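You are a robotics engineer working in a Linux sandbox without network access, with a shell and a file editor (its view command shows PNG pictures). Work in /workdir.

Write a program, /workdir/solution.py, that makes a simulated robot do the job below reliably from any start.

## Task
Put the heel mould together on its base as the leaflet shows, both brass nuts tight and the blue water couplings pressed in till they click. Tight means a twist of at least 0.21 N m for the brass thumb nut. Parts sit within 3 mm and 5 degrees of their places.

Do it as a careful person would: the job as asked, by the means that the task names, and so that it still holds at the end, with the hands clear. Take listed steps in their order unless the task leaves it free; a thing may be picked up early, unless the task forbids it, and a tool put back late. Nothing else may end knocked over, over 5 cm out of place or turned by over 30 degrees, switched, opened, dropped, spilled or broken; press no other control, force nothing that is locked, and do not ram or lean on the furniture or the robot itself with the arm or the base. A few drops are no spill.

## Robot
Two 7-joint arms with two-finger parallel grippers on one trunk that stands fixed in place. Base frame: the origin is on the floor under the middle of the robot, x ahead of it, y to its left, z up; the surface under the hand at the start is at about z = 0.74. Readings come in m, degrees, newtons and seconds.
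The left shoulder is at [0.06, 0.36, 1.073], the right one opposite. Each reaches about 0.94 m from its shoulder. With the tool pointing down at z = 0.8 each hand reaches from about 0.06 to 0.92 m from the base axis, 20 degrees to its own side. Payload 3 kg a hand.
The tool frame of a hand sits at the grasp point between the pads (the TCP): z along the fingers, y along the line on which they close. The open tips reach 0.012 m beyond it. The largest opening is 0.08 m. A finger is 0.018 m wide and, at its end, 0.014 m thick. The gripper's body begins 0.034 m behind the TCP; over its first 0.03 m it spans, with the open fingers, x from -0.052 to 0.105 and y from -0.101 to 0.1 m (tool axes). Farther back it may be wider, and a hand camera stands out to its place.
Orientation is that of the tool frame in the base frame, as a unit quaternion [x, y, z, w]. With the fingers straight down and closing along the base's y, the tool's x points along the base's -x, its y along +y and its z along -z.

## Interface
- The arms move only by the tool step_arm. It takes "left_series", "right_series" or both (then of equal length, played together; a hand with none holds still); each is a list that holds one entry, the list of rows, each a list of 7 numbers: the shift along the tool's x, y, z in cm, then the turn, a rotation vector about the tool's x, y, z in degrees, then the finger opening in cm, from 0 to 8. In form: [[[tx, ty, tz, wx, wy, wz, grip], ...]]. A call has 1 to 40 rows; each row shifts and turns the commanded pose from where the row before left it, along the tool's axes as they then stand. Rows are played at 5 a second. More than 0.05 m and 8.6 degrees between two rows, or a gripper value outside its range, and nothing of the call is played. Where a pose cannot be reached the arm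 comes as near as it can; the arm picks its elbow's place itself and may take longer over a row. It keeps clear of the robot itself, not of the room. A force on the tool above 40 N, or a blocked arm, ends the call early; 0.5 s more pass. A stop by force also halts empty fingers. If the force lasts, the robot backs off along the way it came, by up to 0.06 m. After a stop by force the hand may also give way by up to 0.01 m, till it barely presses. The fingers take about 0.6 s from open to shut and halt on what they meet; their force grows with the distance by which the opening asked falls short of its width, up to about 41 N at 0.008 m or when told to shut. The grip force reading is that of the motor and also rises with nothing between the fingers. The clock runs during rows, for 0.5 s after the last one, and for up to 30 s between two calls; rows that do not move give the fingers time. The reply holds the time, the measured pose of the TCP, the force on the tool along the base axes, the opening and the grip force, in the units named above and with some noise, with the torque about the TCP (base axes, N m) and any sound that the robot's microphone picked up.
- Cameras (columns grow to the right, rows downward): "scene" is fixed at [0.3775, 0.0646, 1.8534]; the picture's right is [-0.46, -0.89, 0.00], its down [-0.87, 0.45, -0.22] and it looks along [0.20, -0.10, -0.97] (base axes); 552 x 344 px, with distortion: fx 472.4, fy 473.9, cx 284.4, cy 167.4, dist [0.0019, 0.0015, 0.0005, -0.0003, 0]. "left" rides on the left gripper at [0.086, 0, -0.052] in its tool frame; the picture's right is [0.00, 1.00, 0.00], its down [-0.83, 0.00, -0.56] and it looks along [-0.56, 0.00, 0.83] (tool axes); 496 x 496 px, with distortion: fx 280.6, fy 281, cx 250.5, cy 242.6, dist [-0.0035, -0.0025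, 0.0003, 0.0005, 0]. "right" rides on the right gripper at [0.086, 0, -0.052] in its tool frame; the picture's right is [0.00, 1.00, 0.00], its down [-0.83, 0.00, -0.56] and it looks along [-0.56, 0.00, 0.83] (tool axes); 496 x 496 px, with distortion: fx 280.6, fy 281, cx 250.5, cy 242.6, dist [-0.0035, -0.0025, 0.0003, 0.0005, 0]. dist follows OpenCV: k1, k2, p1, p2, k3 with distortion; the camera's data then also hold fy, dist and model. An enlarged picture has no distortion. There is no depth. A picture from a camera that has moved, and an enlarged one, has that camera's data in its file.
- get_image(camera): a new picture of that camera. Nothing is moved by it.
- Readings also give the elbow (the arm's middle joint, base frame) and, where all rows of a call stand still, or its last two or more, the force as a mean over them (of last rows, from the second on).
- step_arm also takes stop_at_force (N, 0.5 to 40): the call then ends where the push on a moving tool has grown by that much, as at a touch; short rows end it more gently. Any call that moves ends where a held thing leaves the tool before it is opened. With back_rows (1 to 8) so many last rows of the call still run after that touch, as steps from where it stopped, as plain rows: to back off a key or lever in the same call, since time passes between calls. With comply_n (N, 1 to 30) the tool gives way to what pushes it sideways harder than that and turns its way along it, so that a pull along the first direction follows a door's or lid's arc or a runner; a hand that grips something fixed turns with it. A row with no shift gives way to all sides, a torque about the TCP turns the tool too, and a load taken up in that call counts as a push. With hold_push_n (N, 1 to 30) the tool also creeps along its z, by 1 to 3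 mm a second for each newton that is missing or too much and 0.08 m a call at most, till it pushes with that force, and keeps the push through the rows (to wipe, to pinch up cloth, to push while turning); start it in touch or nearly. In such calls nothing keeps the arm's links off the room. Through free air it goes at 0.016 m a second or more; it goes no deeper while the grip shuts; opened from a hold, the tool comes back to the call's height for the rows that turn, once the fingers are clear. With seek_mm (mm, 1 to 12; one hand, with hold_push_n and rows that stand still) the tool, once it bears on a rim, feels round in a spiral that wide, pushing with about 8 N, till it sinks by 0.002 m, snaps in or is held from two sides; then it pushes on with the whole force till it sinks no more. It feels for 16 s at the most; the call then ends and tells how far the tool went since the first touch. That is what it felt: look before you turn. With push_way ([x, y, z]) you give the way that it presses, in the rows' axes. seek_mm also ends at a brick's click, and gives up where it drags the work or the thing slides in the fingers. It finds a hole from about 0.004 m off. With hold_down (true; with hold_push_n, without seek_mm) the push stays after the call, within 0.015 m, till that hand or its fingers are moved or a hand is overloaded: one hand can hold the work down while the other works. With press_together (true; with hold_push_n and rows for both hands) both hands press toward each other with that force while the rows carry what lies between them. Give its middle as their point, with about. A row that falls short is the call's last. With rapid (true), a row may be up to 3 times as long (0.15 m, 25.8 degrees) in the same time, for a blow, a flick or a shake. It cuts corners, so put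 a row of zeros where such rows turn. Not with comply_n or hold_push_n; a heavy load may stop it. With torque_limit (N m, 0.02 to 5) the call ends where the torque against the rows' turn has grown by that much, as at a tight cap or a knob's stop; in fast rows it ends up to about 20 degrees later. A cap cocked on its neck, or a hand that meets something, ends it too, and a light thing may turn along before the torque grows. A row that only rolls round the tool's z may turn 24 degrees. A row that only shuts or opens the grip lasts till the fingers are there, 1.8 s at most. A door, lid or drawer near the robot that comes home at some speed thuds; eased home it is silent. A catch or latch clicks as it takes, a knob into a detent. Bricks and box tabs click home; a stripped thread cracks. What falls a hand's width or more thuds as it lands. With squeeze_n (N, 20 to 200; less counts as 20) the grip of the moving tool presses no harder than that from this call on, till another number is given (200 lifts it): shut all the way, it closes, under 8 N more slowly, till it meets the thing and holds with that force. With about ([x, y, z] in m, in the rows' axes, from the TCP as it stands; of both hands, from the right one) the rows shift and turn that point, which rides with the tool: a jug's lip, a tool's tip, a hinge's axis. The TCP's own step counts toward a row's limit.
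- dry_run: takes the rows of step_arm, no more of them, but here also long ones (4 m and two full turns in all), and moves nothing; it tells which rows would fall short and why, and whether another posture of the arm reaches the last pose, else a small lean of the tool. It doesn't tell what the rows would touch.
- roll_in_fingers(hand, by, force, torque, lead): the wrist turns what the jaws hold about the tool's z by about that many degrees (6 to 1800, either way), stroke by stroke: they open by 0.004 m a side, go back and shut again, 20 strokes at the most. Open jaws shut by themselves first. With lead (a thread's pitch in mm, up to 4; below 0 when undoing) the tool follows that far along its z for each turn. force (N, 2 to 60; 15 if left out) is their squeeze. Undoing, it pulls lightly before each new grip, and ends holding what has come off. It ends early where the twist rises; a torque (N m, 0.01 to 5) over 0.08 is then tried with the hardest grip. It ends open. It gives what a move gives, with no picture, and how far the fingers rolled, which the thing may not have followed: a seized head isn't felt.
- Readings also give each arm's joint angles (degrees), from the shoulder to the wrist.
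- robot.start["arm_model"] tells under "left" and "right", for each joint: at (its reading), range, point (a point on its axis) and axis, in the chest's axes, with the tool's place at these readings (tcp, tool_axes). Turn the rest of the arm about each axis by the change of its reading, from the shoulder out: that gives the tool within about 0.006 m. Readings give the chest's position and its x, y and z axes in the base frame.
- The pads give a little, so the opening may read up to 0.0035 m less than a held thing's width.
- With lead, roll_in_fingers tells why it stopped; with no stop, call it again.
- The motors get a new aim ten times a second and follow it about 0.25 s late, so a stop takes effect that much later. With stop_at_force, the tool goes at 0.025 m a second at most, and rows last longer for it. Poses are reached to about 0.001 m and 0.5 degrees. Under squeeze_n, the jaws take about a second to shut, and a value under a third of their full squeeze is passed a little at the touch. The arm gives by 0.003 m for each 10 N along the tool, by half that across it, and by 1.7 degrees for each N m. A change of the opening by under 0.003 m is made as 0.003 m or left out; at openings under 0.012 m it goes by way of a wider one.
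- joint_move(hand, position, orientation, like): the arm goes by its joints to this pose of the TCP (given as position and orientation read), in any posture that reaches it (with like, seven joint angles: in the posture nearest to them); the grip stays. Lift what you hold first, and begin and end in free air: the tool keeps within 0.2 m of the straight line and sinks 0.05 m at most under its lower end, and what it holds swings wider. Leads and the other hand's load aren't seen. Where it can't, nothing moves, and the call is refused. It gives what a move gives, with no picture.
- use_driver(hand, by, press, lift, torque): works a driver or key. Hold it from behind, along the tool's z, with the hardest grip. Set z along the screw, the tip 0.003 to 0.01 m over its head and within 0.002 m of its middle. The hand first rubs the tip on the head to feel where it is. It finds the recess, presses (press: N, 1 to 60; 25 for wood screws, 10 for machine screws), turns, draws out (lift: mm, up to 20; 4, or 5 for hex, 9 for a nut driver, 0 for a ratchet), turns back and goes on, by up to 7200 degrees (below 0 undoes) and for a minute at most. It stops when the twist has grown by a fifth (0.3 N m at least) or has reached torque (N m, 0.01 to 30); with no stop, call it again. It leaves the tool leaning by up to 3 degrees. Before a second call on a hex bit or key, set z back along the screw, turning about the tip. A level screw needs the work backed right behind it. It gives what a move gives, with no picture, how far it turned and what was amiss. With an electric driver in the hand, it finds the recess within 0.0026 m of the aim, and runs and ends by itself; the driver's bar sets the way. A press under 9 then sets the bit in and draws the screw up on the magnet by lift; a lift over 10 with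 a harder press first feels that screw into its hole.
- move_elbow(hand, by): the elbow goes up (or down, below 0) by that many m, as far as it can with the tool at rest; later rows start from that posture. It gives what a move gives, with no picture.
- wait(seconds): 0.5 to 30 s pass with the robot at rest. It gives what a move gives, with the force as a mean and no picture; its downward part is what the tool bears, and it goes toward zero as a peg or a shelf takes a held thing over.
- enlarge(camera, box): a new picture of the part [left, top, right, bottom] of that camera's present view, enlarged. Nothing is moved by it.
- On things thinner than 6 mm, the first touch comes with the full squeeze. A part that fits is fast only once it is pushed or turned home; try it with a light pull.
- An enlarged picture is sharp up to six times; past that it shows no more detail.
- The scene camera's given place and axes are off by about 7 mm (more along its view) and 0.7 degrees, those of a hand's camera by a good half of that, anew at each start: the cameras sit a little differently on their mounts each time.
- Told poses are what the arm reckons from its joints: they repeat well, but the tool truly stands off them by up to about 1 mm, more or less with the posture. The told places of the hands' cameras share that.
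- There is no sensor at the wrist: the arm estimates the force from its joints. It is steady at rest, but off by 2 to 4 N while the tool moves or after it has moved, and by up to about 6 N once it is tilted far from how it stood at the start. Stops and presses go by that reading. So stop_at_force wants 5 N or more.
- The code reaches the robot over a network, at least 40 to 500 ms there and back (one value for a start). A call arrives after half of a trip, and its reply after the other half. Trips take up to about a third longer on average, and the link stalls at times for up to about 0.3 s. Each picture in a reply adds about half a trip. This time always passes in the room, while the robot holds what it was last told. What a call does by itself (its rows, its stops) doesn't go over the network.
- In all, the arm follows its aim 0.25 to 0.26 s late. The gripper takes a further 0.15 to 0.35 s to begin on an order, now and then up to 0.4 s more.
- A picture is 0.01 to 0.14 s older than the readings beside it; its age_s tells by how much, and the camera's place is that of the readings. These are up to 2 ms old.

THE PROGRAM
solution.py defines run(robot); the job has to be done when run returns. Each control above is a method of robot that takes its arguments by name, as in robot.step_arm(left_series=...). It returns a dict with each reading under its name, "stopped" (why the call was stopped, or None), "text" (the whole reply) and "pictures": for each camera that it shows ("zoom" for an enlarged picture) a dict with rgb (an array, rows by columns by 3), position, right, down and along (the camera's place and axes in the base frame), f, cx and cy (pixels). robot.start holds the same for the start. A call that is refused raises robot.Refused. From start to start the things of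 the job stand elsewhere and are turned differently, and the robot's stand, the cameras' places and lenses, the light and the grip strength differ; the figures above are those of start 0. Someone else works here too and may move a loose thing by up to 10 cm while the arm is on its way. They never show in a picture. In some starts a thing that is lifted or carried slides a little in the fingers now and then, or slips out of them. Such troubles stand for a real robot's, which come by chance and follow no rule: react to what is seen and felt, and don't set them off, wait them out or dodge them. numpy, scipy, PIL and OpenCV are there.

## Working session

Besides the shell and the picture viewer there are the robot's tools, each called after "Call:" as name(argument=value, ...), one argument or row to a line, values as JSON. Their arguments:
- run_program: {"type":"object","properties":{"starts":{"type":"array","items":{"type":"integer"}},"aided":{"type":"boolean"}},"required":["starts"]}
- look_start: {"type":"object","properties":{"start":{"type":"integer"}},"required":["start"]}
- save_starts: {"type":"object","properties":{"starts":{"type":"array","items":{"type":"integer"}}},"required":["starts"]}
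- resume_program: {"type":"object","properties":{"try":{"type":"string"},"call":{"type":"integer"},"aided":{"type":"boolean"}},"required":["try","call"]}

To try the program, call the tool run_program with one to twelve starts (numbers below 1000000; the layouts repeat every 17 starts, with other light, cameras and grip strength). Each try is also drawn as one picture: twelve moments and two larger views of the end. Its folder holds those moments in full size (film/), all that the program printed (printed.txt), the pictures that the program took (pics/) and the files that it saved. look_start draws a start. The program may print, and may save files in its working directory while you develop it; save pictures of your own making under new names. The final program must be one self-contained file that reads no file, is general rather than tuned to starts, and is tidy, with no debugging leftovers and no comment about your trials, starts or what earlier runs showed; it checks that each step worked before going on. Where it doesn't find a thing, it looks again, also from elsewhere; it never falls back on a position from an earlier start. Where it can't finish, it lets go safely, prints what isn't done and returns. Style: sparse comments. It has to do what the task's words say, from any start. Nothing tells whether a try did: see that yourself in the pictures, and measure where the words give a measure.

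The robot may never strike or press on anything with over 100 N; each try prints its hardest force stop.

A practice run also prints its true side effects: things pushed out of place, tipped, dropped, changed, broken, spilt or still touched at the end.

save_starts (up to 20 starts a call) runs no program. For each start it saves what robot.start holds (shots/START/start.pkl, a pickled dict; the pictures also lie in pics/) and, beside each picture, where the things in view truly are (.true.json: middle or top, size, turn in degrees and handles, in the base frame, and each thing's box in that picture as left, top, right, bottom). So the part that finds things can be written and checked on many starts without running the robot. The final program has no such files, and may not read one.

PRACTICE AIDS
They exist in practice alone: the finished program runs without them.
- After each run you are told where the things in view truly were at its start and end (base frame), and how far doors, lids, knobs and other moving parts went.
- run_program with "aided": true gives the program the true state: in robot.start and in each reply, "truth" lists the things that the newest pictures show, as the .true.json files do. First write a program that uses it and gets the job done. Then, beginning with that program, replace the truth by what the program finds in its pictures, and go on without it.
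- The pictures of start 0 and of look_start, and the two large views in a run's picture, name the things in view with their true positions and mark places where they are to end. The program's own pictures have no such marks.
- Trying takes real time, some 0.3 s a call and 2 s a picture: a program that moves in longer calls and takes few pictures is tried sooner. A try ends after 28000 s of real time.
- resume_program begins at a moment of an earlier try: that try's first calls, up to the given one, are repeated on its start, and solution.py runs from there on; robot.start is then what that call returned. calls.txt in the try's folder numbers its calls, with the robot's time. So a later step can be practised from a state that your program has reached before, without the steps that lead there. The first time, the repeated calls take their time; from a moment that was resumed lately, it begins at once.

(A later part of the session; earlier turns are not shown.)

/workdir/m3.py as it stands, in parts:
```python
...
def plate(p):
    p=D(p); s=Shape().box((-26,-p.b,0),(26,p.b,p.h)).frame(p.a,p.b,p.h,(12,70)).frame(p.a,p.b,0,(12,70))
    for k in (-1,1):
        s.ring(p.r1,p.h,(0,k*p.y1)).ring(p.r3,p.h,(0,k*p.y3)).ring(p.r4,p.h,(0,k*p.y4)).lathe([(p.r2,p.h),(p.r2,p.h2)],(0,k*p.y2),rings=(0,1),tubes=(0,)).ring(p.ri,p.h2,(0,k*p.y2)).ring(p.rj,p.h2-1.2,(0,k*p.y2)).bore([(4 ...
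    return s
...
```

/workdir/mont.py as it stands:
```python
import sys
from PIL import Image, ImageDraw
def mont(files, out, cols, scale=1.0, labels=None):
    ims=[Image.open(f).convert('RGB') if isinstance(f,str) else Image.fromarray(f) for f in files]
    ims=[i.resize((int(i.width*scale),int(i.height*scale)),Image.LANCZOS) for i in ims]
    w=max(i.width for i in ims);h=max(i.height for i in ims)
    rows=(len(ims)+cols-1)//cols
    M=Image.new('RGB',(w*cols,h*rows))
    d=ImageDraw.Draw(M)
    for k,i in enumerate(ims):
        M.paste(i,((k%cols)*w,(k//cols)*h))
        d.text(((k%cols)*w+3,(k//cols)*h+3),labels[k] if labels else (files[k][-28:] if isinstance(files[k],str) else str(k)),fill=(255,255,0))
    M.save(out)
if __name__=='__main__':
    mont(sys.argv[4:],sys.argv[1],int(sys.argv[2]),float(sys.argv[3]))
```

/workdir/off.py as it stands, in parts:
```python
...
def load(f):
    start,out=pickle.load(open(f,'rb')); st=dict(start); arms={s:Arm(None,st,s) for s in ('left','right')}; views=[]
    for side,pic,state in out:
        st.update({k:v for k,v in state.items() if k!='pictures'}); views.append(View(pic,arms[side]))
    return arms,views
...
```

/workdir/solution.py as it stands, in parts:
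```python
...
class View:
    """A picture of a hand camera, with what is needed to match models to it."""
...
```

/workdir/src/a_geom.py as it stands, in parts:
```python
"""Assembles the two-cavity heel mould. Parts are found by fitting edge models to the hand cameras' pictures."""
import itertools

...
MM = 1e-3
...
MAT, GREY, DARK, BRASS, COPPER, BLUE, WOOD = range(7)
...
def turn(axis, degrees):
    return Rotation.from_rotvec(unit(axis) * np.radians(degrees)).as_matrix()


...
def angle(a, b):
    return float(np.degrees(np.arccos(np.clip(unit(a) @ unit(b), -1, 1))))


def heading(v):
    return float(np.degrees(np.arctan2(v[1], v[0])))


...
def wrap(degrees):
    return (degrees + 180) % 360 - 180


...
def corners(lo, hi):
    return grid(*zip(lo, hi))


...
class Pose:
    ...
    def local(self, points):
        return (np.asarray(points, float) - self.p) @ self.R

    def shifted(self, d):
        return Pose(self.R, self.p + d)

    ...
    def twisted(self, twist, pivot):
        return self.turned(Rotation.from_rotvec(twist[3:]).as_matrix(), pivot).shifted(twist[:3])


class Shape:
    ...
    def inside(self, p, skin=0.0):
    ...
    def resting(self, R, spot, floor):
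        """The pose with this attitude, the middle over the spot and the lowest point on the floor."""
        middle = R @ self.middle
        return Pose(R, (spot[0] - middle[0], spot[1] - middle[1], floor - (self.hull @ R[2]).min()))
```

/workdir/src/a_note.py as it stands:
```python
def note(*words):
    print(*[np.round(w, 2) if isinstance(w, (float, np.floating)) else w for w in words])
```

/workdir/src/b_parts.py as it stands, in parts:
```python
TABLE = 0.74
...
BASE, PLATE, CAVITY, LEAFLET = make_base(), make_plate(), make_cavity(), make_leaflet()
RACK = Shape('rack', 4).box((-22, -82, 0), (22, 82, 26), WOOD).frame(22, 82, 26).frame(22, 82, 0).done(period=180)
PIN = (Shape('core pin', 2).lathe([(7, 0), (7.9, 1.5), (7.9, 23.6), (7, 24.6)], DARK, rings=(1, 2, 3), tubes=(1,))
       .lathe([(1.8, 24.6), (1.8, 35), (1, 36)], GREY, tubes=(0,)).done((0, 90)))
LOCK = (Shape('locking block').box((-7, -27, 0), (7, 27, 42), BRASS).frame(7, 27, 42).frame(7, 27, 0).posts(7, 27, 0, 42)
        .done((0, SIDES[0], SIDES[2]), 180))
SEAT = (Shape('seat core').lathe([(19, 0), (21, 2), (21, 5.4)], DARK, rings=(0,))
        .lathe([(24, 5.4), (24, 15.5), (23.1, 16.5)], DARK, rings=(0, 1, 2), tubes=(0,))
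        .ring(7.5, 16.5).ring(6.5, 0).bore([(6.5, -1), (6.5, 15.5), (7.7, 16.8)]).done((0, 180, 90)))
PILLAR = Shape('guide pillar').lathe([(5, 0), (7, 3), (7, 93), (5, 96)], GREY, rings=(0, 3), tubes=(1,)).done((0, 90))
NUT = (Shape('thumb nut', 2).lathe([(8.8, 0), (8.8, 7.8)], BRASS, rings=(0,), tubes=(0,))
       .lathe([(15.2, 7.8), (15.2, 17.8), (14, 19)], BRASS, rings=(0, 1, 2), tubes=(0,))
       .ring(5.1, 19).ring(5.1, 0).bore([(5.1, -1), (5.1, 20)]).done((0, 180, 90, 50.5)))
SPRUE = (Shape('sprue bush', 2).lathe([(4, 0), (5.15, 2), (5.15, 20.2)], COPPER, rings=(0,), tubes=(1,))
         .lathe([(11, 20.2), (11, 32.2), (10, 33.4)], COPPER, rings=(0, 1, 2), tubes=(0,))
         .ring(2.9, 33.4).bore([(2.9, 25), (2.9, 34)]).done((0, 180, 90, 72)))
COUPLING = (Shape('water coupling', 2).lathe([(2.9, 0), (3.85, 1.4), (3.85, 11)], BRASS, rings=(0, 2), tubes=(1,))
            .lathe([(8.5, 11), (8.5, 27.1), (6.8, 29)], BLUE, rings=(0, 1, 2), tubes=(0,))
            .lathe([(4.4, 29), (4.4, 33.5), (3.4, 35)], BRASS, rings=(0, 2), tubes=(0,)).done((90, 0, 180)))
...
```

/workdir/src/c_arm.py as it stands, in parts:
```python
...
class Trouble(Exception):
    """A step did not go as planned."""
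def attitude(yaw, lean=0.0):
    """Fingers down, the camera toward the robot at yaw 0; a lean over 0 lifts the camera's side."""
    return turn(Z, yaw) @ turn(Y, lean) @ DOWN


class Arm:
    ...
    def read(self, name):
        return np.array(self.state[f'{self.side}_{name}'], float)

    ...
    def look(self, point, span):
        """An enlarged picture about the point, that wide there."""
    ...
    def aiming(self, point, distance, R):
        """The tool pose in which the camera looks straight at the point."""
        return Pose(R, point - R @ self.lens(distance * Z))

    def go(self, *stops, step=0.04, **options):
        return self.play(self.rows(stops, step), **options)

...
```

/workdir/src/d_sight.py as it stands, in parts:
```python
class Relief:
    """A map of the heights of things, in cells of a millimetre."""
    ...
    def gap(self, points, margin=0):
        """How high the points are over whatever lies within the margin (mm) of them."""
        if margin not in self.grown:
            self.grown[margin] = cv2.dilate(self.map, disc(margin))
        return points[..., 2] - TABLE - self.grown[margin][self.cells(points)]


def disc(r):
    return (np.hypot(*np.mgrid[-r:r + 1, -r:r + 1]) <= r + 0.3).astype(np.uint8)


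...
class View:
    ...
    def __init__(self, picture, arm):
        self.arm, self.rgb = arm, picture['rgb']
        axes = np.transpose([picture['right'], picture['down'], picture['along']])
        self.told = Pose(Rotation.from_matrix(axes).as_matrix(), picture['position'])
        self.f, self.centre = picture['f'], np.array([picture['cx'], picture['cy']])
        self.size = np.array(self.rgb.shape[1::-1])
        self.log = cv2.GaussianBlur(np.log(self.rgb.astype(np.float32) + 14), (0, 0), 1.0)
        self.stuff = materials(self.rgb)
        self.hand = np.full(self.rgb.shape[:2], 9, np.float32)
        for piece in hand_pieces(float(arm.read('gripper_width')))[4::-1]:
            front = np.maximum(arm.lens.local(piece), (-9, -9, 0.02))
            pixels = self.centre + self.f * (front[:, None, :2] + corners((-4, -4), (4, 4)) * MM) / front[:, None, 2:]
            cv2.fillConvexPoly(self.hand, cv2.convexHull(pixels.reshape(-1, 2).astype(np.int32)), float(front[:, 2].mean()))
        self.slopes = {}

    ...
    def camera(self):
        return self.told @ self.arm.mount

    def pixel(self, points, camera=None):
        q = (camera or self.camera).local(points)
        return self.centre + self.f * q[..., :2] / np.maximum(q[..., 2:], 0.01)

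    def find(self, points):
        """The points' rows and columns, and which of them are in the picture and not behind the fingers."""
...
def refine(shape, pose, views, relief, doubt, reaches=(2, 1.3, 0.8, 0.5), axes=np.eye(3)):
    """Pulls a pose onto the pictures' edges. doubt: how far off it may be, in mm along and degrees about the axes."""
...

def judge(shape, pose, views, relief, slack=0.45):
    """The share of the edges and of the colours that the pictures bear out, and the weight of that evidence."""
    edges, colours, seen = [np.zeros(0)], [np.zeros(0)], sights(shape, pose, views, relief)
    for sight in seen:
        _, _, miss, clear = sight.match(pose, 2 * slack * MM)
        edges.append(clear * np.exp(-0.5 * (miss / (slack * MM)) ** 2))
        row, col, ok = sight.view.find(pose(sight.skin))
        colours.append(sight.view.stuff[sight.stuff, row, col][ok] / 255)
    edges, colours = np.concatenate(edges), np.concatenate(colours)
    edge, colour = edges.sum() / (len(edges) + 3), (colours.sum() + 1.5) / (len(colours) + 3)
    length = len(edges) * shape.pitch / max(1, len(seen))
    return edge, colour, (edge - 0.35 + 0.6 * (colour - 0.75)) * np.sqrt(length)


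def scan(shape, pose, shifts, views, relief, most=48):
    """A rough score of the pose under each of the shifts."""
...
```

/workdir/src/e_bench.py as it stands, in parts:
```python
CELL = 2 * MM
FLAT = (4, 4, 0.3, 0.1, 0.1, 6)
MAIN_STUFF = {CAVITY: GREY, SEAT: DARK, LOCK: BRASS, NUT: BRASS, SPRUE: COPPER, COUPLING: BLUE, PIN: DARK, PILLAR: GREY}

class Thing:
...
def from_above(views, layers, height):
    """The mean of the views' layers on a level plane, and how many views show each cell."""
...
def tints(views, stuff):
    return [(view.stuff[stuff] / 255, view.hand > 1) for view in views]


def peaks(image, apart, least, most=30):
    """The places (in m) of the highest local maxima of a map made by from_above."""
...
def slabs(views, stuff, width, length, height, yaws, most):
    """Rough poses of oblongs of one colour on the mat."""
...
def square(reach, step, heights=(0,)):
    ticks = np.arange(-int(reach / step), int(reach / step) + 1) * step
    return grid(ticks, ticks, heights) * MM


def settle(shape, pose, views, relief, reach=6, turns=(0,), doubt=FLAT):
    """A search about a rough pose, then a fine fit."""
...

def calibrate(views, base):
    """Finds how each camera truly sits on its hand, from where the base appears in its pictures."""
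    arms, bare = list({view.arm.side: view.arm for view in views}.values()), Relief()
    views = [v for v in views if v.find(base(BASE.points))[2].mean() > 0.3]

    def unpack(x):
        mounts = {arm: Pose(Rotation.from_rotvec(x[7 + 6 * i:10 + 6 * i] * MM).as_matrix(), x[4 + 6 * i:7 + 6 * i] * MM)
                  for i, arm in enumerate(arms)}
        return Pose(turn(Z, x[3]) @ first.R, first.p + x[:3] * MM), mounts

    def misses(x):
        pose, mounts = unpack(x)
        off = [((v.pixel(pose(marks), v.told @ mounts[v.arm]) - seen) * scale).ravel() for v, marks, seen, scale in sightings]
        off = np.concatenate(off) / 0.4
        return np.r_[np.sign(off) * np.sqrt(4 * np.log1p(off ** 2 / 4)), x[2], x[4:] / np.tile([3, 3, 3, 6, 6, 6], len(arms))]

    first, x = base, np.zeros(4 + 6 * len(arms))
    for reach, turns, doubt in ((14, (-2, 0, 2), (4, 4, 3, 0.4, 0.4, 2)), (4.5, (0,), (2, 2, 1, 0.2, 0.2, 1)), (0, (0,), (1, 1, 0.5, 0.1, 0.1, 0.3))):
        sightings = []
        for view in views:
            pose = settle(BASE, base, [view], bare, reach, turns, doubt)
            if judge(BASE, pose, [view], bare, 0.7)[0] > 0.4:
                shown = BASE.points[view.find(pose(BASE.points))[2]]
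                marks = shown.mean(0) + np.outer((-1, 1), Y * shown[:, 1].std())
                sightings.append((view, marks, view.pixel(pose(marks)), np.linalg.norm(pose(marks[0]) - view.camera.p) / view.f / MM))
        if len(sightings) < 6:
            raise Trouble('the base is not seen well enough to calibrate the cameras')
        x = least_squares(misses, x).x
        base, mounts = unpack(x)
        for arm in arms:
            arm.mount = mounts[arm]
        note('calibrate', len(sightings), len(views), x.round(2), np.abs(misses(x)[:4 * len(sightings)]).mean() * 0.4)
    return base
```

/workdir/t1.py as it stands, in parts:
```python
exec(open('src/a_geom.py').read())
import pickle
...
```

View /workdir/v/a.png

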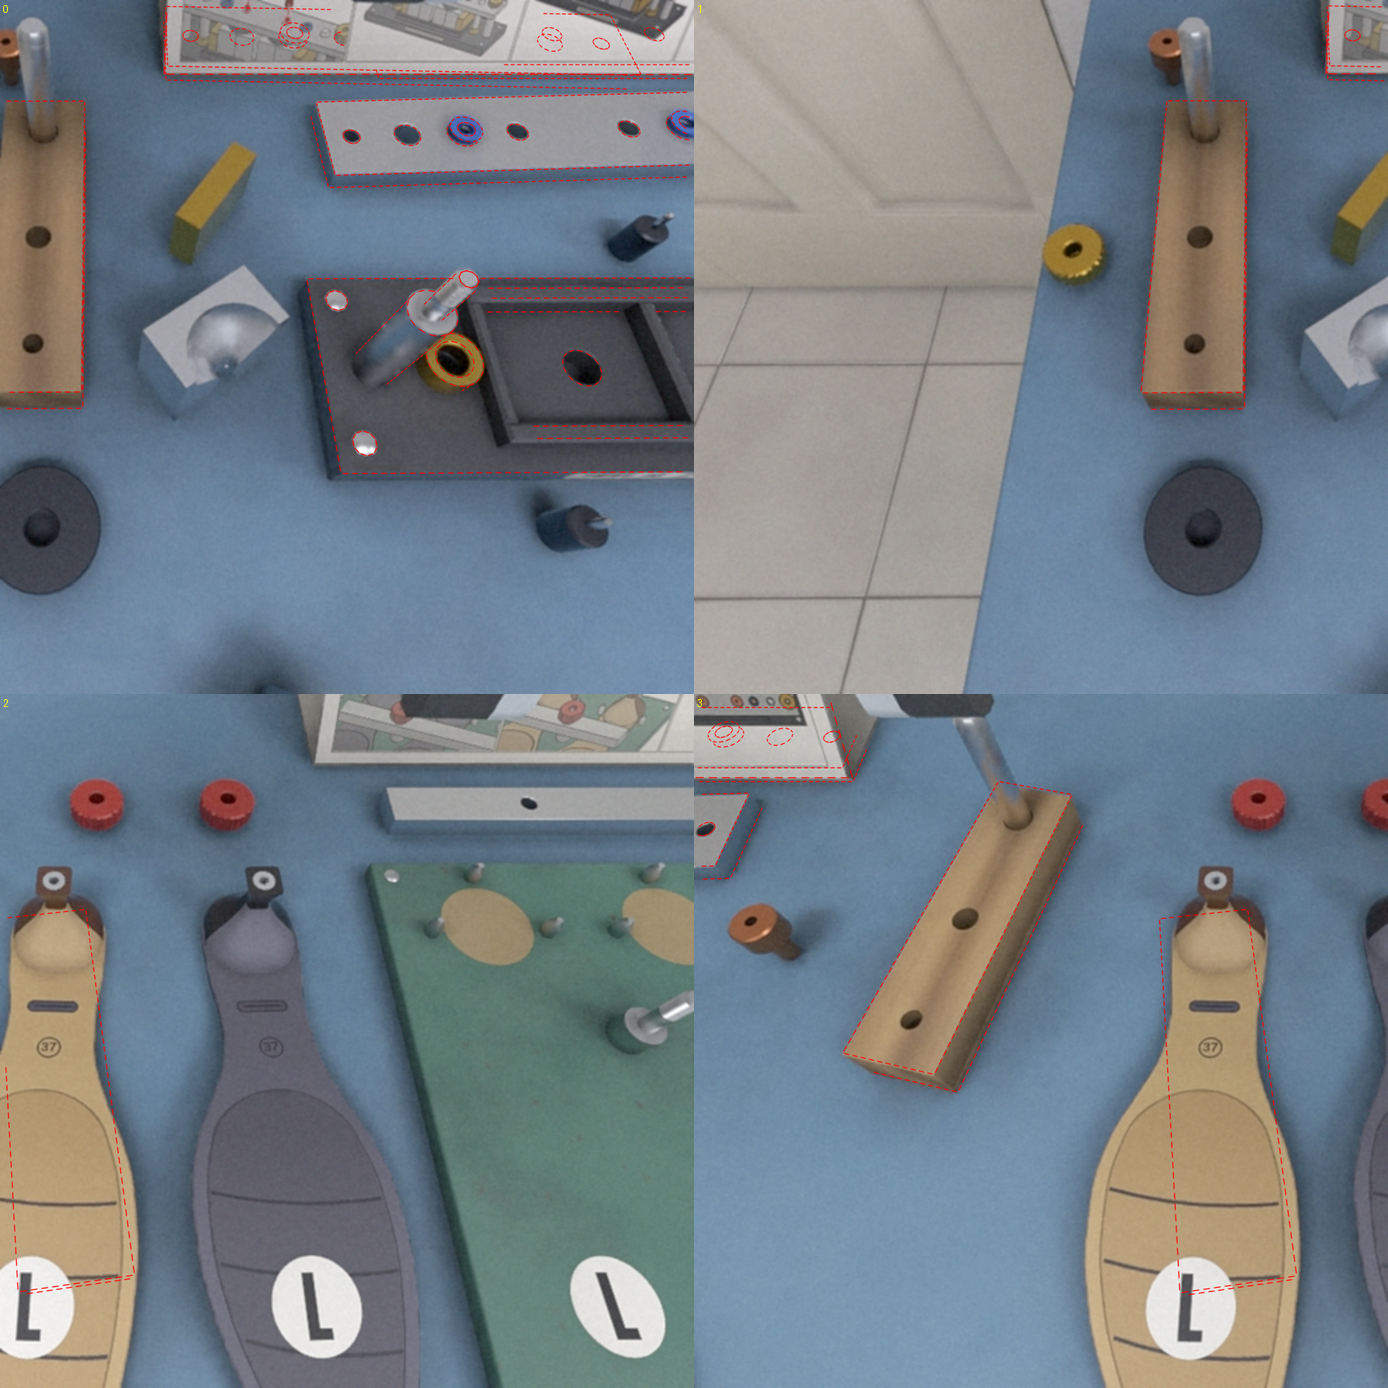

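```bash
cd /workdir && python3 - <<'E'
s=open('src/e_bench.py').read()
a=s.index('def calibrate(')
s=s[:a]+'''def calibrate(views, base):
    """Finds how each camera truly sits on its hand, from where the base appears in its pictures."""
    arms, bare = list({view.arm.side: view.arm for view in views}.values()), Relief()
    views = [v for v in views if v.find(base(BASE.points))[2].mean() > 0.3]
    spread = np.tile([3, 3, 3, 6, 6, 6, 0.6, 0.6, 0.6], len(arms))

    def unpack(x):
        own = dict(zip(arms, x[3:].reshape(-1, 9) * MM))
        return (Pose(turn(Z, x[2]) @ first.R, first.p + (x[0] * MM, x[1] * MM, 0)),
                {arm: Pose().twisted(own[arm][:6], np.zeros(3)) for arm in arms}, {arm: own[arm][6:] for arm in arms})

    def misses(x):
        pose, mounts, bias = unpack(x)
        off = np.concatenate([((v.pixel(pose(marks) + bias[v.arm], v.told @ mounts[v.arm]) - seen) * scale).ravel()
                              for v, marks, seen, scale in sightings]) / 0.4
        return np.r_[np.sign(off) * np.sqrt(4 * np.log1p(off ** 2 / 4)), x[3:] / spread]

    first, x = base, np.zeros(3 + len(spread))
    for reach, turns, doubt in ((16, (-2, 0, 2), (4, 4, 3, 0.4, 0.4, 2)), (4.5, (0,), (2, 2, 1, 0.2, 0.2, 1)),
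                                (0, (0,), (1, 1, 0.5, 0.1, 0.1, 0.3))):
        sightings = []
        for view in views:
            pose = settle(BASE, base, [view], bare, reach, turns, doubt)
            if judge(BASE, pose, [view], bare, 0.7).edges > 0.4:
                shown = BASE.points[view.find(pose(BASE.points))[2]]
                marks = shown.mean(0) + np.outer((-1, 1), Y * shown[:, 1].std())
                scale = np.linalg.norm(pose(marks[0]) - view.camera.p) / view.f / MM
                sightings.append((view, marks, view.pixel(pose(marks)), scale))
        if min(sum(s[0].arm is arm for s in sightings) for arm in arms) < 4:
            raise Trouble('the base is not seen well enough to calibrate the cameras')
        x = least_squares(misses, x).x
        base, mounts, _ = unpack(x)
        for arm in arms:
            arm.mount = mounts[arm]
    note('calibrate', len(sightings), len(views), x[3:].round(1), np.abs(misses(x)[:4 * len(sightings)]).mean() * 0.4)
    return base


def silhouette(view, things, grow=2):
    mask = np.zeros(view.rgb.shape[:2], np.uint8)
    for thing in things:
        for piece in thing.shape.pieces:
            points = thing.pose(piece)
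            if view.camera.local(points)[:, 2].min() > 0.01:
                cv2.fillConvexPoly(mask, cv2.convexHull(view.pixel(points).astype(np.int32)), 1)
    depth = (view.camera.p[2] - TABLE) / max(0.3, -view.camera.R[2, 2])
    return cv2.dilate(mask, disc(min(20, int(grow * MM * view.f / depth) + 1))) > 0


def best_views(views, point, most):
    """Those that show the point largest, and not at their rim."""
    around = point + corners((-8, -8, 0), (8, 8, 0)) * MM
    shown = [v for v in views if v.find(around)[2].all()]
    return sorted(shown, key=lambda v: np.linalg.norm(point - v.camera.p) / v.f)[:most]


class Bench:
    """What is known to stand on the table."""

    def __init__(self):
        self.things, self.base = [], None
        self.clutter = None
        self.top = np.ones((Relief.SIZE[0] // 2, Relief.SIZE[1] // 2), np.uint8)

    def add(self, shape, pose):
        self.things.append(Thing(shape, pose))
        return self.things[-1]

    def all(self, shape):
        return [thing for thing in self.things if thing.shape is shape]

    def missing(self):
        return [shape for shape, count in COUNTS.items() if len(self.all(shape)) < count]

    def relief(self, *but):
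        return Relief([thing for thing in self.things if thing not in but], self.clutter)

    def solids(self, *but):
        return Relief([thing for thing in self.things if thing not in but])

    def overlaps(self, shape, pose, *but):
        skin = pose(shape.skin[:200])
        for thing in self.things:
            if thing not in but and np.linalg.norm(thing.middle - skin[0]) < thing.shape.radius + 2 * shape.radius:
                if thing.shape.inside(thing.pose.local(skin), 1.2 * MM).mean() > 0.04:
                    return True
        return False

    def find_large(self, shape, views, yaws):
        """Adds the racks or the plate."""
        (width, length, _), height = np.ptp(shape.hull, axis=0) / MM, shape.boxes[0][1][2] / MM
        relief, found = self.solids(), []
        for pose in slabs(views, shape.stuff[0] if shape is RACK else GREY, width, length, height, yaws, 6):
            pose = settle(shape, pose, views, relief, 7, (-2, 0, 2))
            found.append((judge(shape, pose, views, relief), pose))
        for verdict, pose in sorted(found, key=lambda f: -f[0].weight):
            if verdict.edges > 0.42 and len(self.all(shape)) < COUNTS[shape] and not self.overlaps(shape, pose):
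                note('found', shape.name, pose.p.round(4), heading(pose.R[:, 0]), *verdict)
                self.add(shape, pose)

    def map_table(self, views):
        mat = from_above(views, tints(views, MAT), 0)[0] > 0.7
        _, labels, stats, _ = cv2.connectedComponentsWithStats(cv2.erode(mat.astype(np.uint8), disc(2)))
        rows, cols = np.nonzero(labels == 1 + stats[1:, cv2.CC_STAT_AREA].argmax())
        self.top = cv2.fillConvexPoly(np.zeros_like(self.top), cv2.convexHull(np.c_[cols, rows].astype(np.int32)), 1)

    def on_table(self, points, margin=0):
        cells = np.clip(np.round((points[..., :2] - Relief.LOW) / CELL).astype(int), 0, np.array(self.top.shape) - 1)
        return (cv2.erode(self.top, disc(margin // 2)) if margin else self.top)[cells[..., 0], cells[..., 1]] > 0

    def map_clutter(self, views):
        """Whatever is not mat and not a known thing is taken to fill all the room that the pictures leave it."""
        layers = [(view.stuff[MAT] < 100, (view.hand > 1) & ~silhouette(view, self.things, 4)) for view in views]
        clutter, standing = np.zeros(self.top.shape, np.float32), None
        for height in range(5, 80, 10):
            share, count = from_above(views, layers, height)
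            filled = cv2.morphologyEx(((share > 0.8) & (count > 0.9) & (self.top > 0)).astype(np.uint8), cv2.MORPH_OPEN, disc(3))
            standing = cv2.dilate(filled, disc(8)) if standing is None else standing
            clutter[(filled & standing) > 0] = (height + 10) * MM
        self.clutter = cv2.resize(clutter, Relief.SIZE[::-1], interpolation=cv2.INTER_NEAREST)

    def identify(self, shape, spot, views, relief, rests, floors=(0,), reach=12, but=()):
        """The pose of a part near the spot that the pictures bear out best, with their verdict."""
        views, tries = best_views(views, np.r_[spot[:2], TABLE + 0.015 + max(floors) * MM], 4), []
        shifts = square(reach, 2, sorted(floors))
        for rest in rests if views else ():
            upright = abs(rest[2, 2]) > 0.99
            yaws = np.arange(0, shape.period if upright else 360, np.degrees(4.5 * MM / shape.radius))
            scored = []
            for yaw in yaws if len(yaws) else [0]:
                pose = shape.resting(turn(Z, yaw) @ rest, spot, TABLE)
                score = scan(shape, pose, shifts, views[:3], relief if max(floors) == 0 else Relief.BARE)
                scored += [(score[i], yaw, pose.shifted(shifts[i])) for i in np.argsort(-score)[:1 + 4 * (len(floors) > 1)]]
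            chosen = []
            for score, yaw, pose in sorted(scored, key=lambda s: -s[0]):
                if score > 0.7 and len(chosen) < 3 and all(abs(wrap(yaw - other)) > 25 or len(floors) > 1 for other in chosen):
                    chosen.append(yaw)
                    raised = (pose(shape.hull)[:, 2].min() - TABLE) > 2 * MM
                    pose = refine(shape, pose, views, relief, LOOSE if raised else FLAT)
                    if not self.overlaps(shape, pose, *but):
                        tries.append((judge(shape, pose, views, relief), pose))
        return max(tries, key=lambda t: t[0].weight, default=(Verdict(0, 0, -9), None))

    def find_parts(self, views):
        """Adds missing parts that the views show: on the mat first, then on top of other things."""
        for rack in self.all(RACK) if PILLAR in self.missing() else ():
            relief = self.solids()
            for end in (-1, 1):
                pose = rack.pose @ Pose(p=(0, end * 0.06, 0.004))
                seen = best_views(views, pose(PILLAR.middle), 5)
                if seen and not self.overlaps(PILLAR, pose, rack):
                    pose = refine(PILLAR, pose, seen, relief, (1, 1, 1, 1, 1, 1))
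                    verdict = judge(PILLAR, pose, seen, relief, 0.7)
                    note('  pillar?', pose.p.round(4), *verdict)
                    if verdict.edges > 0.4 and PILLAR in self.missing():
                        self.add(PILLAR, pose)
        for wide in (False, True):
            for shape in MAIN_STUFF:
                if shape in self.missing():
                    self.find_kind(shape, views, wide)

    def find_kind(self, shape, views, wide):
        stuff, relief = MAIN_STUFF[shape], self.solids()
        known = [t for t in self.things if not wide or t.shape is LEAFLET or (t.shape.stuff == stuff).mean() > 0.5]
        layers = [(v.stuff[stuff] / 255 * ~silhouette(v, known), (v.hand > 1) & ~silhouette(v, known)) for v in views]
        tall = np.ptp(shape.hull[:, 2]) / MM
        heights = range(8, 130, 12) if wide else (0.9 * tall, 0.5 * tall) if shape is not PILLAR else (12,)
        tint = np.max([cv2.GaussianBlur(from_above(views, layers, h)[0], (0, 0), shape.radius / CELL / 4) for h in heights], 0)
        found = []
        for spot in peaks(tint * self.top, max(5, int(shape.radius / CELL / 2.5)), 0.3, 16):
            verdict, pose = self.identify(shape, spot, views, relief, shape.rests[:1] if not wide else shape.rests)
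            under = -relief.gap(np.r_[spot, TABLE] + square(8, 4)).min() / MM
            if wide and 3 < under < 120:
                floors = np.arange(max(3, under - 30), under + 3, 3)
                verdict, pose = max((verdict, pose), self.identify(shape, spot, views, relief, shape.rests, floors, 10), key=lambda t: t[0].weight)
            if verdict.weight > 0 and not wide and len(shape.rests) > 1:
                spot = pose(shape.middle)
                verdict, pose = max((verdict, pose), self.identify(shape, spot, views, relief, shape.rests[1:], reach=8 if verdict.edges < 0.6 else 4), key=lambda t: t[0].weight)
            found.append((verdict, pose))
        for verdict, pose in sorted(found, key=lambda f: -f[0].weight):
            good = verdict.good and not self.overlaps(shape, pose)
            if pose is not None and not self.overlaps(shape, pose):
                note('found' if good and shape in self.missing() else '  no', shape.name, pose(shape.middle).round(4), int(angle(pose.R[:, 2], Z)), *verdict)
            if good and shape in self.missing():
                self.add(shape, pose)
'''
s=s.replace('''MAIN_STUFF =''','''LOOSE = (3, 3, 3, 3, 3, 6)
COUNTS = {RACK: 2, PLATE: 1, PIN: 2, CAVITY: 4, LOCK: 2, SEAT: 2, PILLAR: 2, NUT: 2, SPRUE: 2, COUPLING: 2}
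MAIN_STUFF =''')
open('src/e_bench.py','w').write(s)
s=open('src/d_sight.py').read()
s=s.replace('''def judge(shape''','''class Verdict(collections.namedtuple('Verdict', 'edges colours weight')):
    @property
    def good(self):
        return self.edges > 0.42 and self.colours > 0.55


def judge(shape''').replace("return edge, colour, (edge - 0.35 + 0.6 * (colour - 0.75)) * np.sqrt(length)","return Verdict(edge, colour, (edge - 0.3 + 0.6 * (colour - 0.75)) * np.sqrt(length))")
s=s.replace('''def disc(r):''','''Relief.BARE = Relief()


def disc(r):''')
s=s.replace("np.maximum(arm.lens.local(piece), (-9, -9, 0.02))","np.maximum((arm.lens @ arm.mount).local(piece), (-9, -9, 0.02))").replace("corners((-4, -4), (4, 4))","corners((-2, -2), (2, 2))")
open('src/d_sight.py','w').write(s)
s=open('src/a_geom.py').read()
s=s.replace("import itertools","import collections\nimport itertools")
open('src/a_geom.py','w').write(s)
E
cat > t3.py <<'E'
exec(open('off.py').read())
arms,views=load(sys.argv[1]+'/survey.pkl')
t=time.time(); W=Bench(); W.map_table(views)
B=slabs(views,DARK,90,300,22,np.arange(-20,21,2.5),2)
base=calibrate(views,B[0]); W.base=W.add(BASE,base)
W.add(LEAFLET,settle(LEAFLET,base.shifted(X*.193),views,W.solids(),30,(-3,0,3)))
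W.find_large(RACK,views,np.arange(0,180,5)); W.find_large(PLATE,views,np.arange(-20,21,2.5)); print(time.time()-t)
W.find_parts(views); print(time.time()-t,[s.name for s in W.missing()])
W.map_clutter(views); print(time.time()-t)
m=W.relief().map; im=cv2.applyColorMap(np.clip(m*2200,0,255).astype(np.uint8),cv2.COLORMAP_TURBO)[...,::-1].copy(); im[cv2.resize(W.top,m.shape[::-1])==0]//=2
mont([im[::-1,::-1].copy()],'v/a.png',1,0.7)
E
python3 t3.py runs/011_start36
```

```text
Traceback (most recent call last):
  File "/workdir/t3.py", line 5, in <module>
    base=calibrate(views,B[0]); W.base=W.add(BASE,base)
  File "/workdir/src/e_bench.py", line 104, in calibrate
    raise Trouble('the base is not seen well enough to calibrate the cameras')
Trouble: the base is not seen well enough to calibrate the cameras
```

```bash
cd /workdir && cat > src/h_job.py <<'E'


class Job:
    def __init__(self, robot):
        state = dict(robot.start)
        self.arms = [Arm(robot, state, side) for side in ('left', 'right')]
        self.bench = Bench()

    def halves(self, arm):
        return [arm.view(5, 30, 295, 320), arm.view(200, 30, 490, 320)]

    def find_base(self):
        arm, views = self.arms[0], []
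        self.arms[1].park()
        for x, y in ((0.5, 0), (0.6, 0.2), (0.55, -0.15), (0.42, 0.1)):
            arm.go(Pose(attitude(0, 8), (x, y, TABLE + 0.4)))
            views += self.halves(arm)
            for pose in slabs(views, DARK, 90, 300, 22, np.arange(-45, 46, 2.5), 3):
                pose = settle(BASE, pose, views[-2:], Relief.BARE, 8, (-2, 0, 2), LOOSE)
                note('base?', pose.p.round(3), *judge(BASE, pose, views[-2:], Relief.BARE, 1))
                if judge(BASE, pose, views[-2:], Relief.BARE, 1).good:
                    return Pose(turn(Z, heading(pose.R[:, 0])), (*pose.p[:2], TABLE))
        raise Trouble('the base is not to be seen')

    def survey(self):
        base, views = self.find_base(), []
        for arm in self.arms:
            k = np.sign(arm.shoulder[1])
            for x, y, lean in ((-0.2, 0.1, 14), (-0.18, 0.31, 14), (0, 0.31, 12), (0.15, 0.3, 6), (0.14, 0.1, 6), (-0.02, 0.1, 14)):
                arm.go(arm.aiming(base((x, k * y, 0)), 0.35, attitude(0, lean)))
                views += self.halves(arm)
            for yaw, lean in ((60, 5), (-80, 5), (-170, 15)):
                arm.go(arm.aiming(base((0, k * 0.04, 0.03)), 0.25, attitude(k * yaw, lean)))
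                views += [arm.look(base((0, k * y, 0.03)), 0.2) for y in (0.09, -0.04)]
            arm.park()
        return base, views
E
python3 - <<'E'
s=open('/workdir/src/c_arm.py').read()
s+='''
    def park(self):
        k = np.sign(self.shoulder[1])
        self.go(Pose(attitude(k * 20), (0.45, k * 0.5, TABLE + 0.38)))
'''
open('/workdir/src/c_arm.py','w').write(s)
E
cat > dev.py <<'E'


import pickle
LOG = []
_init = View.__init__
def _log(self, picture, arm):
    LOG.append((arm.side, picture, {k: v for k, v in arm.state.items() if k.startswith(arm.side)}))
    _init(self, picture, arm)
View.__init__ = _log
E
cat > e4.py <<'E'

def run(robot):
    job=Job(robot); base,views=job.survey()
    pickle.dump((robot.start,LOG[-len(views):],base.R,base.p),open('survey.pkl','wb'))
E
cat > build.sh <<'E'
#!/bin/bash
cat src/[a-y]_*.py "$@" > solution.py
E
chmod +x build.sh; ./build.sh dev.py e4.py; sed -i 's/start,out=pickle.load(open(f,.rb.));/start,out,*rest=pickle.load(open(f,"rb")); globals()["BASE0"]=Pose(*rest);/' off.py
```

```text
(no output)
```

Call:
run_program(
  starts=[34,40,42,46,47,49],
)

```text
start 34: the program ran to its end; ended at 62 s after 60 calls; force stops 0; side effects: none; picture: runs/012_start34/film.png
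truly, at the start (base frame, m): mould cover plate middle [0.778, 0.012, 0.748], turned -87.0 degrees; core pin middle [0.53, 0.297, 0.758], turned -72.0 degrees; cavity block middle [0.441, 0.255, 0.766], turned -45.0 degrees; cavity block middle [0.607, 0.206, 0.766], turned 114.0 degrees; brass locking block middle [0.701, 0.085, 0.761], turned 149.0 degrees; seat core middle [0.526, -0.12, 0.748], turned -84.0 degrees; guide pillar middle [0.762, 0.305, 0.792], turned -80.0 degrees; copper sprue bush middle [0.545, 0.106, 0.756], turned 67.0 degrees; core pin middle [0.717, -0.061, 0.758], turned -55.0 degrees; cavity block middle [0.55, -0.224, 0.766], turned -36.0 degrees; cavity block middle [0.499, -0.319, 0.766], turned -139.0 degrees; brass locking block middle [0.701, -0.193, 0.761], turned 58.0 degrees; seat core middle [0.465, -0.203, 0.748], turned 34.0 degrees; guide pillar middle [0.765, -0.275, 0.792], turned -90.0 degrees; copper sprue bush middle [0.803, -0.337, 0.756], turned 126.0 degrees; brass thumb nut middle [0.418, 0.126, 0.749], turned -39.0 degrees
truly, at the end (base frame, m): mould cover plate middle [0.778, 0.012, 0.748], turned -87.0 degrees; core pin middle [0.53, 0.297, 0.758], turned -72.0 degrees; cavity block middle [0.441, 0.255, 0.766], turned -45.0 degrees; cavity block middle [0.607, 0.206, 0.766], turned 114.0 degrees; brass locking block middle [0.701, 0.085, 0.761], turned 149.0 degrees; seat core middle [0.526, -0.12, 0.748], turned -84.0 degrees; guide pillar middle [0.762, 0.305, 0.792], turned -80.0 degrees; copper sprue bush middle [0.545, 0.106, 0.756], turned 67.0 degrees; core pin middle [0.717, -0.061, 0.758], turned -55.0 degrees; cavity block middle [0.55, -0.224, 0.766], turned -36.0 degrees; cavity block middle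 [0.499, -0.319, 0.766], turned -139.0 degrees; brass locking block middle [0.701, -0.193, 0.761], turned 58.0 degrees; seat core middle [0.465, -0.203, 0.748], turned 34.0 degrees; guide pillar middle [0.765, -0.275, 0.792], turned -90.0 degrees; copper sprue bush middle [0.803, -0.337, 0.756], turned 126.0 degrees; brass thumb nut middle [0.418, 0.126, 0.749], turned -39.0 degrees
base? [0.627 0.005 0.739] 0.82 0.98 26.34

start 40: the program ran to its end; ended at 73 s after 60 calls; force stops 0; side effects: none; picture: runs/012_start40/film.png
truly, at the start (base frame, m): mould cover plate middle [0.8, -0.053, 0.748], turned -91.0 degrees; core pin middle [0.575, 0.018, 0.758], turned -110.0 degrees; cavity block middle [0.524, -0.078, 0.766], turned -81.0 degrees; cavity block middle [0.606, 0.179, 0.766], turned -57.0 degrees; brass locking block middle [0.483, 0.133, 0.761], turned 115.0 degrees; seat core middle [0.486, 0.258, 0.748], turned -97.0 degrees; guide pillar middle [0.875, 0.269, 0.792], turned -89.0 degrees; copper sprue bush middle [0.801, 0.239, 0.762], turned -103.0 degrees; core pin middle [0.512, -0.032, 0.758], turned 4.0 degrees; cavity block middle [0.61, -0.278, 0.766], turned -100.0 degrees; cavity block middle [0.724, -0.179, 0.766], turned 105.0 degrees; brass locking block middle [0.74, -0.003, 0.761], turned 175.0 degrees; seat core middle [0.614, -0.192, 0.748], turned 121.0 degrees; guide pillar middle [0.815, -0.291, 0.792], turned -101.0 degrees; copper sprue bush middle [0.6, -0.065, 0.756], turned 31.0 degrees; brass thumb nut middle [0.46, 0.059, 0.749], turned -43.0 degrees
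truly, at the end (base frame, m): mould cover plate middle [0.8, -0.053, 0.748], turned -91.0 degrees; core pin middle [0.575, 0.018, 0.758], turned -110.0 degrees; cavity block middle [0.524, -0.078, 0.766], turned -81.0 degrees; cavity block middle [0.606, 0.179, 0.766], turned -57.0 degrees; brass locking block middle [0.483, 0.133, 0.761], turned 115.0 degrees; seat core middle [0.486, 0.258, 0.748], turned -97.0 degrees; guide pillar middle [0.875, 0.269, 0.792], turned -89.0 degrees; copper sprue bush middle [0.801, 0.239, 0.762], turned -103.0 degrees; core pin middle [0.512, -0.032, 0.758], turned 4.0 degrees; cavity block middle [0.61, -0.278, 0.766], turned -100.0 degrees; cavity block middle [0.724, -0.179, 0.766], turned 105.0 degrees; brass locking block middle [0.74, -0.003, 0.761], turned 175.0 degrees; seat core middle [0.614, -0.192, 0.748], turned 121.0 degrees; guide pillar middle [0.815, -0.291, 0.792], turned -101.0 degrees; copper sprue bush middle [0.6, -0.065, 0.756], turned 31.0 degrees; brass thumb nut middle [0.46, 0.059, 0.749], turned -43.0 degrees
base? [0.684 0.003 0.748] 0.64 0.97 18.93

start 42: the program ran to its end; ended at 77 s after 60 calls; force stops 0; side effects: none; picture: runs/012_start42/film.png
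truly, at the start (base frame, m): mould cover plate middle [0.776, -0.067, 0.748], turned -88.0 degrees; core pin middle [0.715, -0.076, 0.758], turned 78.0 degrees; cavity block middle [0.399, -0.022, 0.766], turned -62.0 degrees; cavity block middle [0.612, 0.188, 0.766], turned 110.0 degrees; brass locking block middle [0.516, 0.204, 0.761], turned 140.0 degrees; seat core middle [0.316, 0.083, 0.748], turned -2.0 degrees; guide pillar middle [0.831, 0.235, 0.792], turned -93.0 degrees; copper sprue bush middle [0.633, -0.011, 0.762], turned -88.0 degrees; core pin middle [0.703, -0.177, 0.758], turned -59.0 degrees; cavity block middle [0.453, -0.155, 0.766], turned -54.0 degrees; cavity block middle [0.854, -0.359, 0.766], turned -100.0 degrees; brass locking block middle [0.71, -0.253, 0.761], turned 78.0 degrees; seat core middle [0.353, -0.212, 0.748], turned -114.0 degrees; guide pillar middle [0.732, -0.316, 0.792], turned -95.0 degrees; copper sprue bush middle [0.755, -0.395, 0.756], turned 17.0 degrees; brass thumb nut middle [0.494, 0.127, 0.749], turned -131.0 degrees
truly, at the end (base frame, m): mould cover plate middle [0.776, -0.067, 0.748], turned -88.0 degrees; core pin middle [0.715, -0.076, 0.758], turned 78.0 degrees; cavity block middle [0.399, -0.022, 0.766], turned -62.0 degrees; cavity block middle [0.612, 0.188, 0.766], turned 110.0 degrees; brass locking block middle [0.516, 0.204, 0.761], turned 140.0 degrees; seat core middle [0.316, 0.083, 0.748], turned -2.0 degrees; guide pillar middle [0.831, 0.235, 0.792], turned -93.0 degrees; copper sprue bush middle [0.633, -0.011, 0.762], turned -88.0 degrees; core pin middle [0.703, -0.177, 0.758], turned -59.0 degrees; cavity block middle [0.453, -0.155, 0.766], turned -54.0 degrees; cavity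 block middle [0.854, -0.359, 0.766], turned -100.0 degrees; brass locking block middle [0.71, -0.253, 0.761], turned 78.0 degrees; seat core middle [0.353, -0.212, 0.748], turned -114.0 degrees; guide pillar middle [0.732, -0.316, 0.792], turned -95.0 degrees; copper sprue bush middle [0.755, -0.395, 0.756], turned 17.0 degrees; brass thumb nut middle [0.494, 0.127, 0.749], turned -131.0 degrees
base? [ 0.631 -0.045  0.741] 0.78 0.97 24.22

start 46: the program ran to its end; ended at 79 s after 60 calls; force stops 0; side effects: none; picture: runs/012_start46/film.png
truly, at the start (base frame, m): mould cover plate middle [0.76, -0.045, 0.748], turned -90.0 degrees; core pin middle [0.766, 0.145, 0.758], turned -90.0 degrees; cavity block middle [0.541, 0.143, 0.766], turned 99.0 degrees; cavity block middle [0.658, 0.148, 0.766], turned -110.0 degrees; brass locking block middle [0.596, 0.214, 0.761], turned -179.0 degrees; seat core middle [0.411, -0.081, 0.748], turned 58.0 degrees; guide pillar middle [0.843, 0.237, 0.792], turned -81.0 degrees; copper sprue bush middle [0.583, 0.032, 0.756], turned 123.0 degrees; core pin middle [0.442, 0.084, 0.758], turned 16.0 degrees; cavity block middle [0.452, -0.336, 0.766], turned 136.0 degrees; cavity block middle [0.555, -0.244, 0.766], turned 85.0 degrees; brass locking block middle [0.884, -0.341, 0.761], turned -108.0 degrees; seat core middle [0.422, -0.226, 0.748], turned -24.0 degrees; guide pillar middle [0.716, -0.317, 0.792], turned -61.0 degrees; copper sprue bush middle [0.813, -0.435, 0.756], turned 163.0 degrees; brass thumb nut middle [0.698, -0.133, 0.749], turned 100.0 degrees
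truly, at the end (base frame, m): mould cover plate middle [0.76, -0.045, 0.748], turned -90.0 degrees; core pin middle [0.766, 0.145, 0.758], turned -90.0 degrees; cavity block middle [0.541, 0.143, 0.766], turned 99.0 degrees; cavity block middle [0.658, 0.148, 0.766], turned -110.0 degrees; brass locking block middle [0.596, 0.214, 0.761], turned -179.0 degrees; seat core middle [0.411, -0.081, 0.748], turned 58.0 degrees; guide pillar middle [0.843, 0.237, 0.792], turned -81.0 degrees; copper sprue bush middle [0.583, 0.032, 0.756], turned 123.0 degrees; core pin middle [0.442, 0.084, 0.758], turned 16.0 degrees; cavity block middle [0.452, -0.336, 0.766], turned 136.0 degrees; cavity block middle [0.555, -0.244, 0.766], turned 85.0 degrees; brass locking block middle [0.884, -0.341, 0.761], turned -108.0 degrees; seat core middle [0.422, -0.226, 0.748], turned -24.0 degrees; guide pillar middle [0.716, -0.317, 0.792], turned -61.0 degrees; copper sprue bush middle [0.813, -0.435, 0.756], turned 163.0 degrees; brass thumb nut middle [0.698, -0.133, 0.749], turned 100.0 degrees
base? [ 0.633 -0.044  0.742] 0.81 0.96 25.44

start 47: the program ran to its end; ended at 69 s after 60 calls; force stops 0; side effects: none; picture: runs/012_start47/film.png
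truly, at the start (base frame, m): mould cover plate middle [0.739, 0.106, 0.748], turned -84.0 degrees; core pin middle [0.623, 0.38, 0.758], turned 86.0 degrees; cavity block middle [0.655, 0.246, 0.766], turned -92.0 degrees; cavity block middle [0.354, 0.262, 0.766], turned 74.0 degrees; brass locking block middle [0.752, 0.286, 0.761], turned -102.0 degrees; seat core middle [0.513, 0.228, 0.748], turned 28.0 degrees; guide pillar middle [0.675, 0.306, 0.792], turned -87.0 degrees; copper sprue bush middle [0.458, 0.331, 0.756], turned 45.0 degrees; core pin middle [0.424, 0.001, 0.758], turned 162.0 degrees; cavity block middle [0.481, -0.13, 0.766], turned -124.0 degrees; cavity block middle [0.742, -0.159, 0.766], turned -162.0 degrees; brass locking block middle [0.44, -0.196, 0.761], turned 72.0 degrees; seat core middle [0.427, -0.28, 0.748], turned -73.0 degrees; guide pillar middle [0.668, -0.228, 0.792], turned -64.0 degrees; copper sprue bush middle [0.522, -0.065, 0.756], turned 122.0 degrees; brass thumb nut middle [0.542, 0.027, 0.749], turned -116.0 degrees
truly, at the end (base frame, m): mould cover plate middle [0.739, 0.106, 0.748], turned -84.0 degrees; core pin middle [0.623, 0.38, 0.758], turned 86.0 degrees; cavity block middle [0.655, 0.246, 0.766], turned -92.0 degrees; cavity block middle [0.354, 0.262, 0.766], turned 74.0 degrees; brass locking block middle [0.752, 0.286, 0.761], turned -102.0 degrees; seat core middle [0.513, 0.228, 0.748], turned 28.0 degrees; guide pillar middle [0.675, 0.306, 0.792], turned -87.0 degrees; copper sprue bush middle [0.458, 0.331, 0.756], turned 45.0 degrees; core pin middle [0.424, 0.001, 0.758], turned 162.0 degrees; cavity block middle [0.481, -0.13, 0.766], turned -124.0 degrees; cavity block middle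 [0.742, -0.159, 0.766], turned -162.0 degrees; brass locking block middle [0.44, -0.196, 0.761], turned 72.0 degrees; seat core middle [0.427, -0.28, 0.748], turned -73.0 degrees; guide pillar middle [0.668, -0.228, 0.792], turned -64.0 degrees; copper sprue bush middle [0.522, -0.065, 0.756], turned 122.0 degrees; brass thumb nut middle [0.542, 0.027, 0.749], turned -116.0 degrees
base? [0.632 0.049 0.741] 0.83 0.96 25.57

start 49: the program ran to its end; ended at 82 s after 60 calls; force stops 0; side effects: none; picture: runs/012_start49/film.png
truly, at the start (base frame, m): mould cover plate middle [0.773, -0.045, 0.748], turned -93.0 degrees; core pin middle [0.709, -0.065, 0.758], turned 108.0 degrees; cavity block middle [0.484, 0.018, 0.766], turned 24.0 degrees; cavity block middle [0.683, 0.152, 0.766], turned 137.0 degrees; brass locking block middle [0.836, 0.272, 0.761], turned -37.0 degrees; seat core middle [0.487, 0.14, 0.748], turned -76.0 degrees; guide pillar middle [0.743, 0.262, 0.792], turned -80.0 degrees; copper sprue bush middle [0.576, 0.035, 0.756], turned -70.0 degrees; core pin middle [0.531, -0.22, 0.758], turned -43.0 degrees; cavity block middle [0.44, -0.348, 0.766], turned 141.0 degrees; cavity block middle [0.801, -0.374, 0.766], turned -133.0 degrees; brass locking block middle [0.896, -0.328, 0.761], turned 55.0 degrees; seat core middle [0.417, -0.218, 0.748], turned 140.0 degrees; guide pillar middle [0.688, -0.331, 0.792], turned -85.0 degrees; copper sprue bush middle [0.509, -0.292, 0.756], turned 105.0 degrees; brass thumb nut middle [0.697, 0.077, 0.749], turned 90.0 degrees
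truly, at the end (base frame, m): mould cover plate middle [0.773, -0.045, 0.748], turned -93.0 degrees; core pin middle [0.709, -0.065, 0.758], turned 108.0 degrees; cavity block middle [0.484, 0.018, 0.766], turned 24.0 degrees; cavity block middle [0.683, 0.152, 0.766], turned 137.0 degrees; brass locking block middle [0.836, 0.272, 0.761], turned -37.0 degrees; seat core middle [0.487, 0.14, 0.748], turned -76.0 degrees; guide pillar middle [0.743, 0.262, 0.792], turned -80.0 degrees; copper sprue bush middle [0.576, 0.035, 0.756], turned -70.0 degrees; core pin middle [0.531, -0.22, 0.758], turned -43.0 degrees; cavity block middle [0.44, -0.348, 0.766], turned 141.0 degrees; cavity block middle [0.801, -0.374, 0.766], turned -133.0 degrees; brass locking block middle [0.896, -0.328, 0.761], turned 55.0 degrees; seat core middle [0.417, -0.218, 0.748], turned 140.0 degrees; guide pillar middle [0.688, -0.331, 0.792], turned -85.0 degrees; copper sprue bush middle [0.509, -0.292, 0.756], turned 105.0 degrees; brass thumb nut middle [0.697, 0.077, 0.749], turned 90.0 degrees
base? [ 0.639 -0.05   0.741] 0.74 0.94 22.03
```

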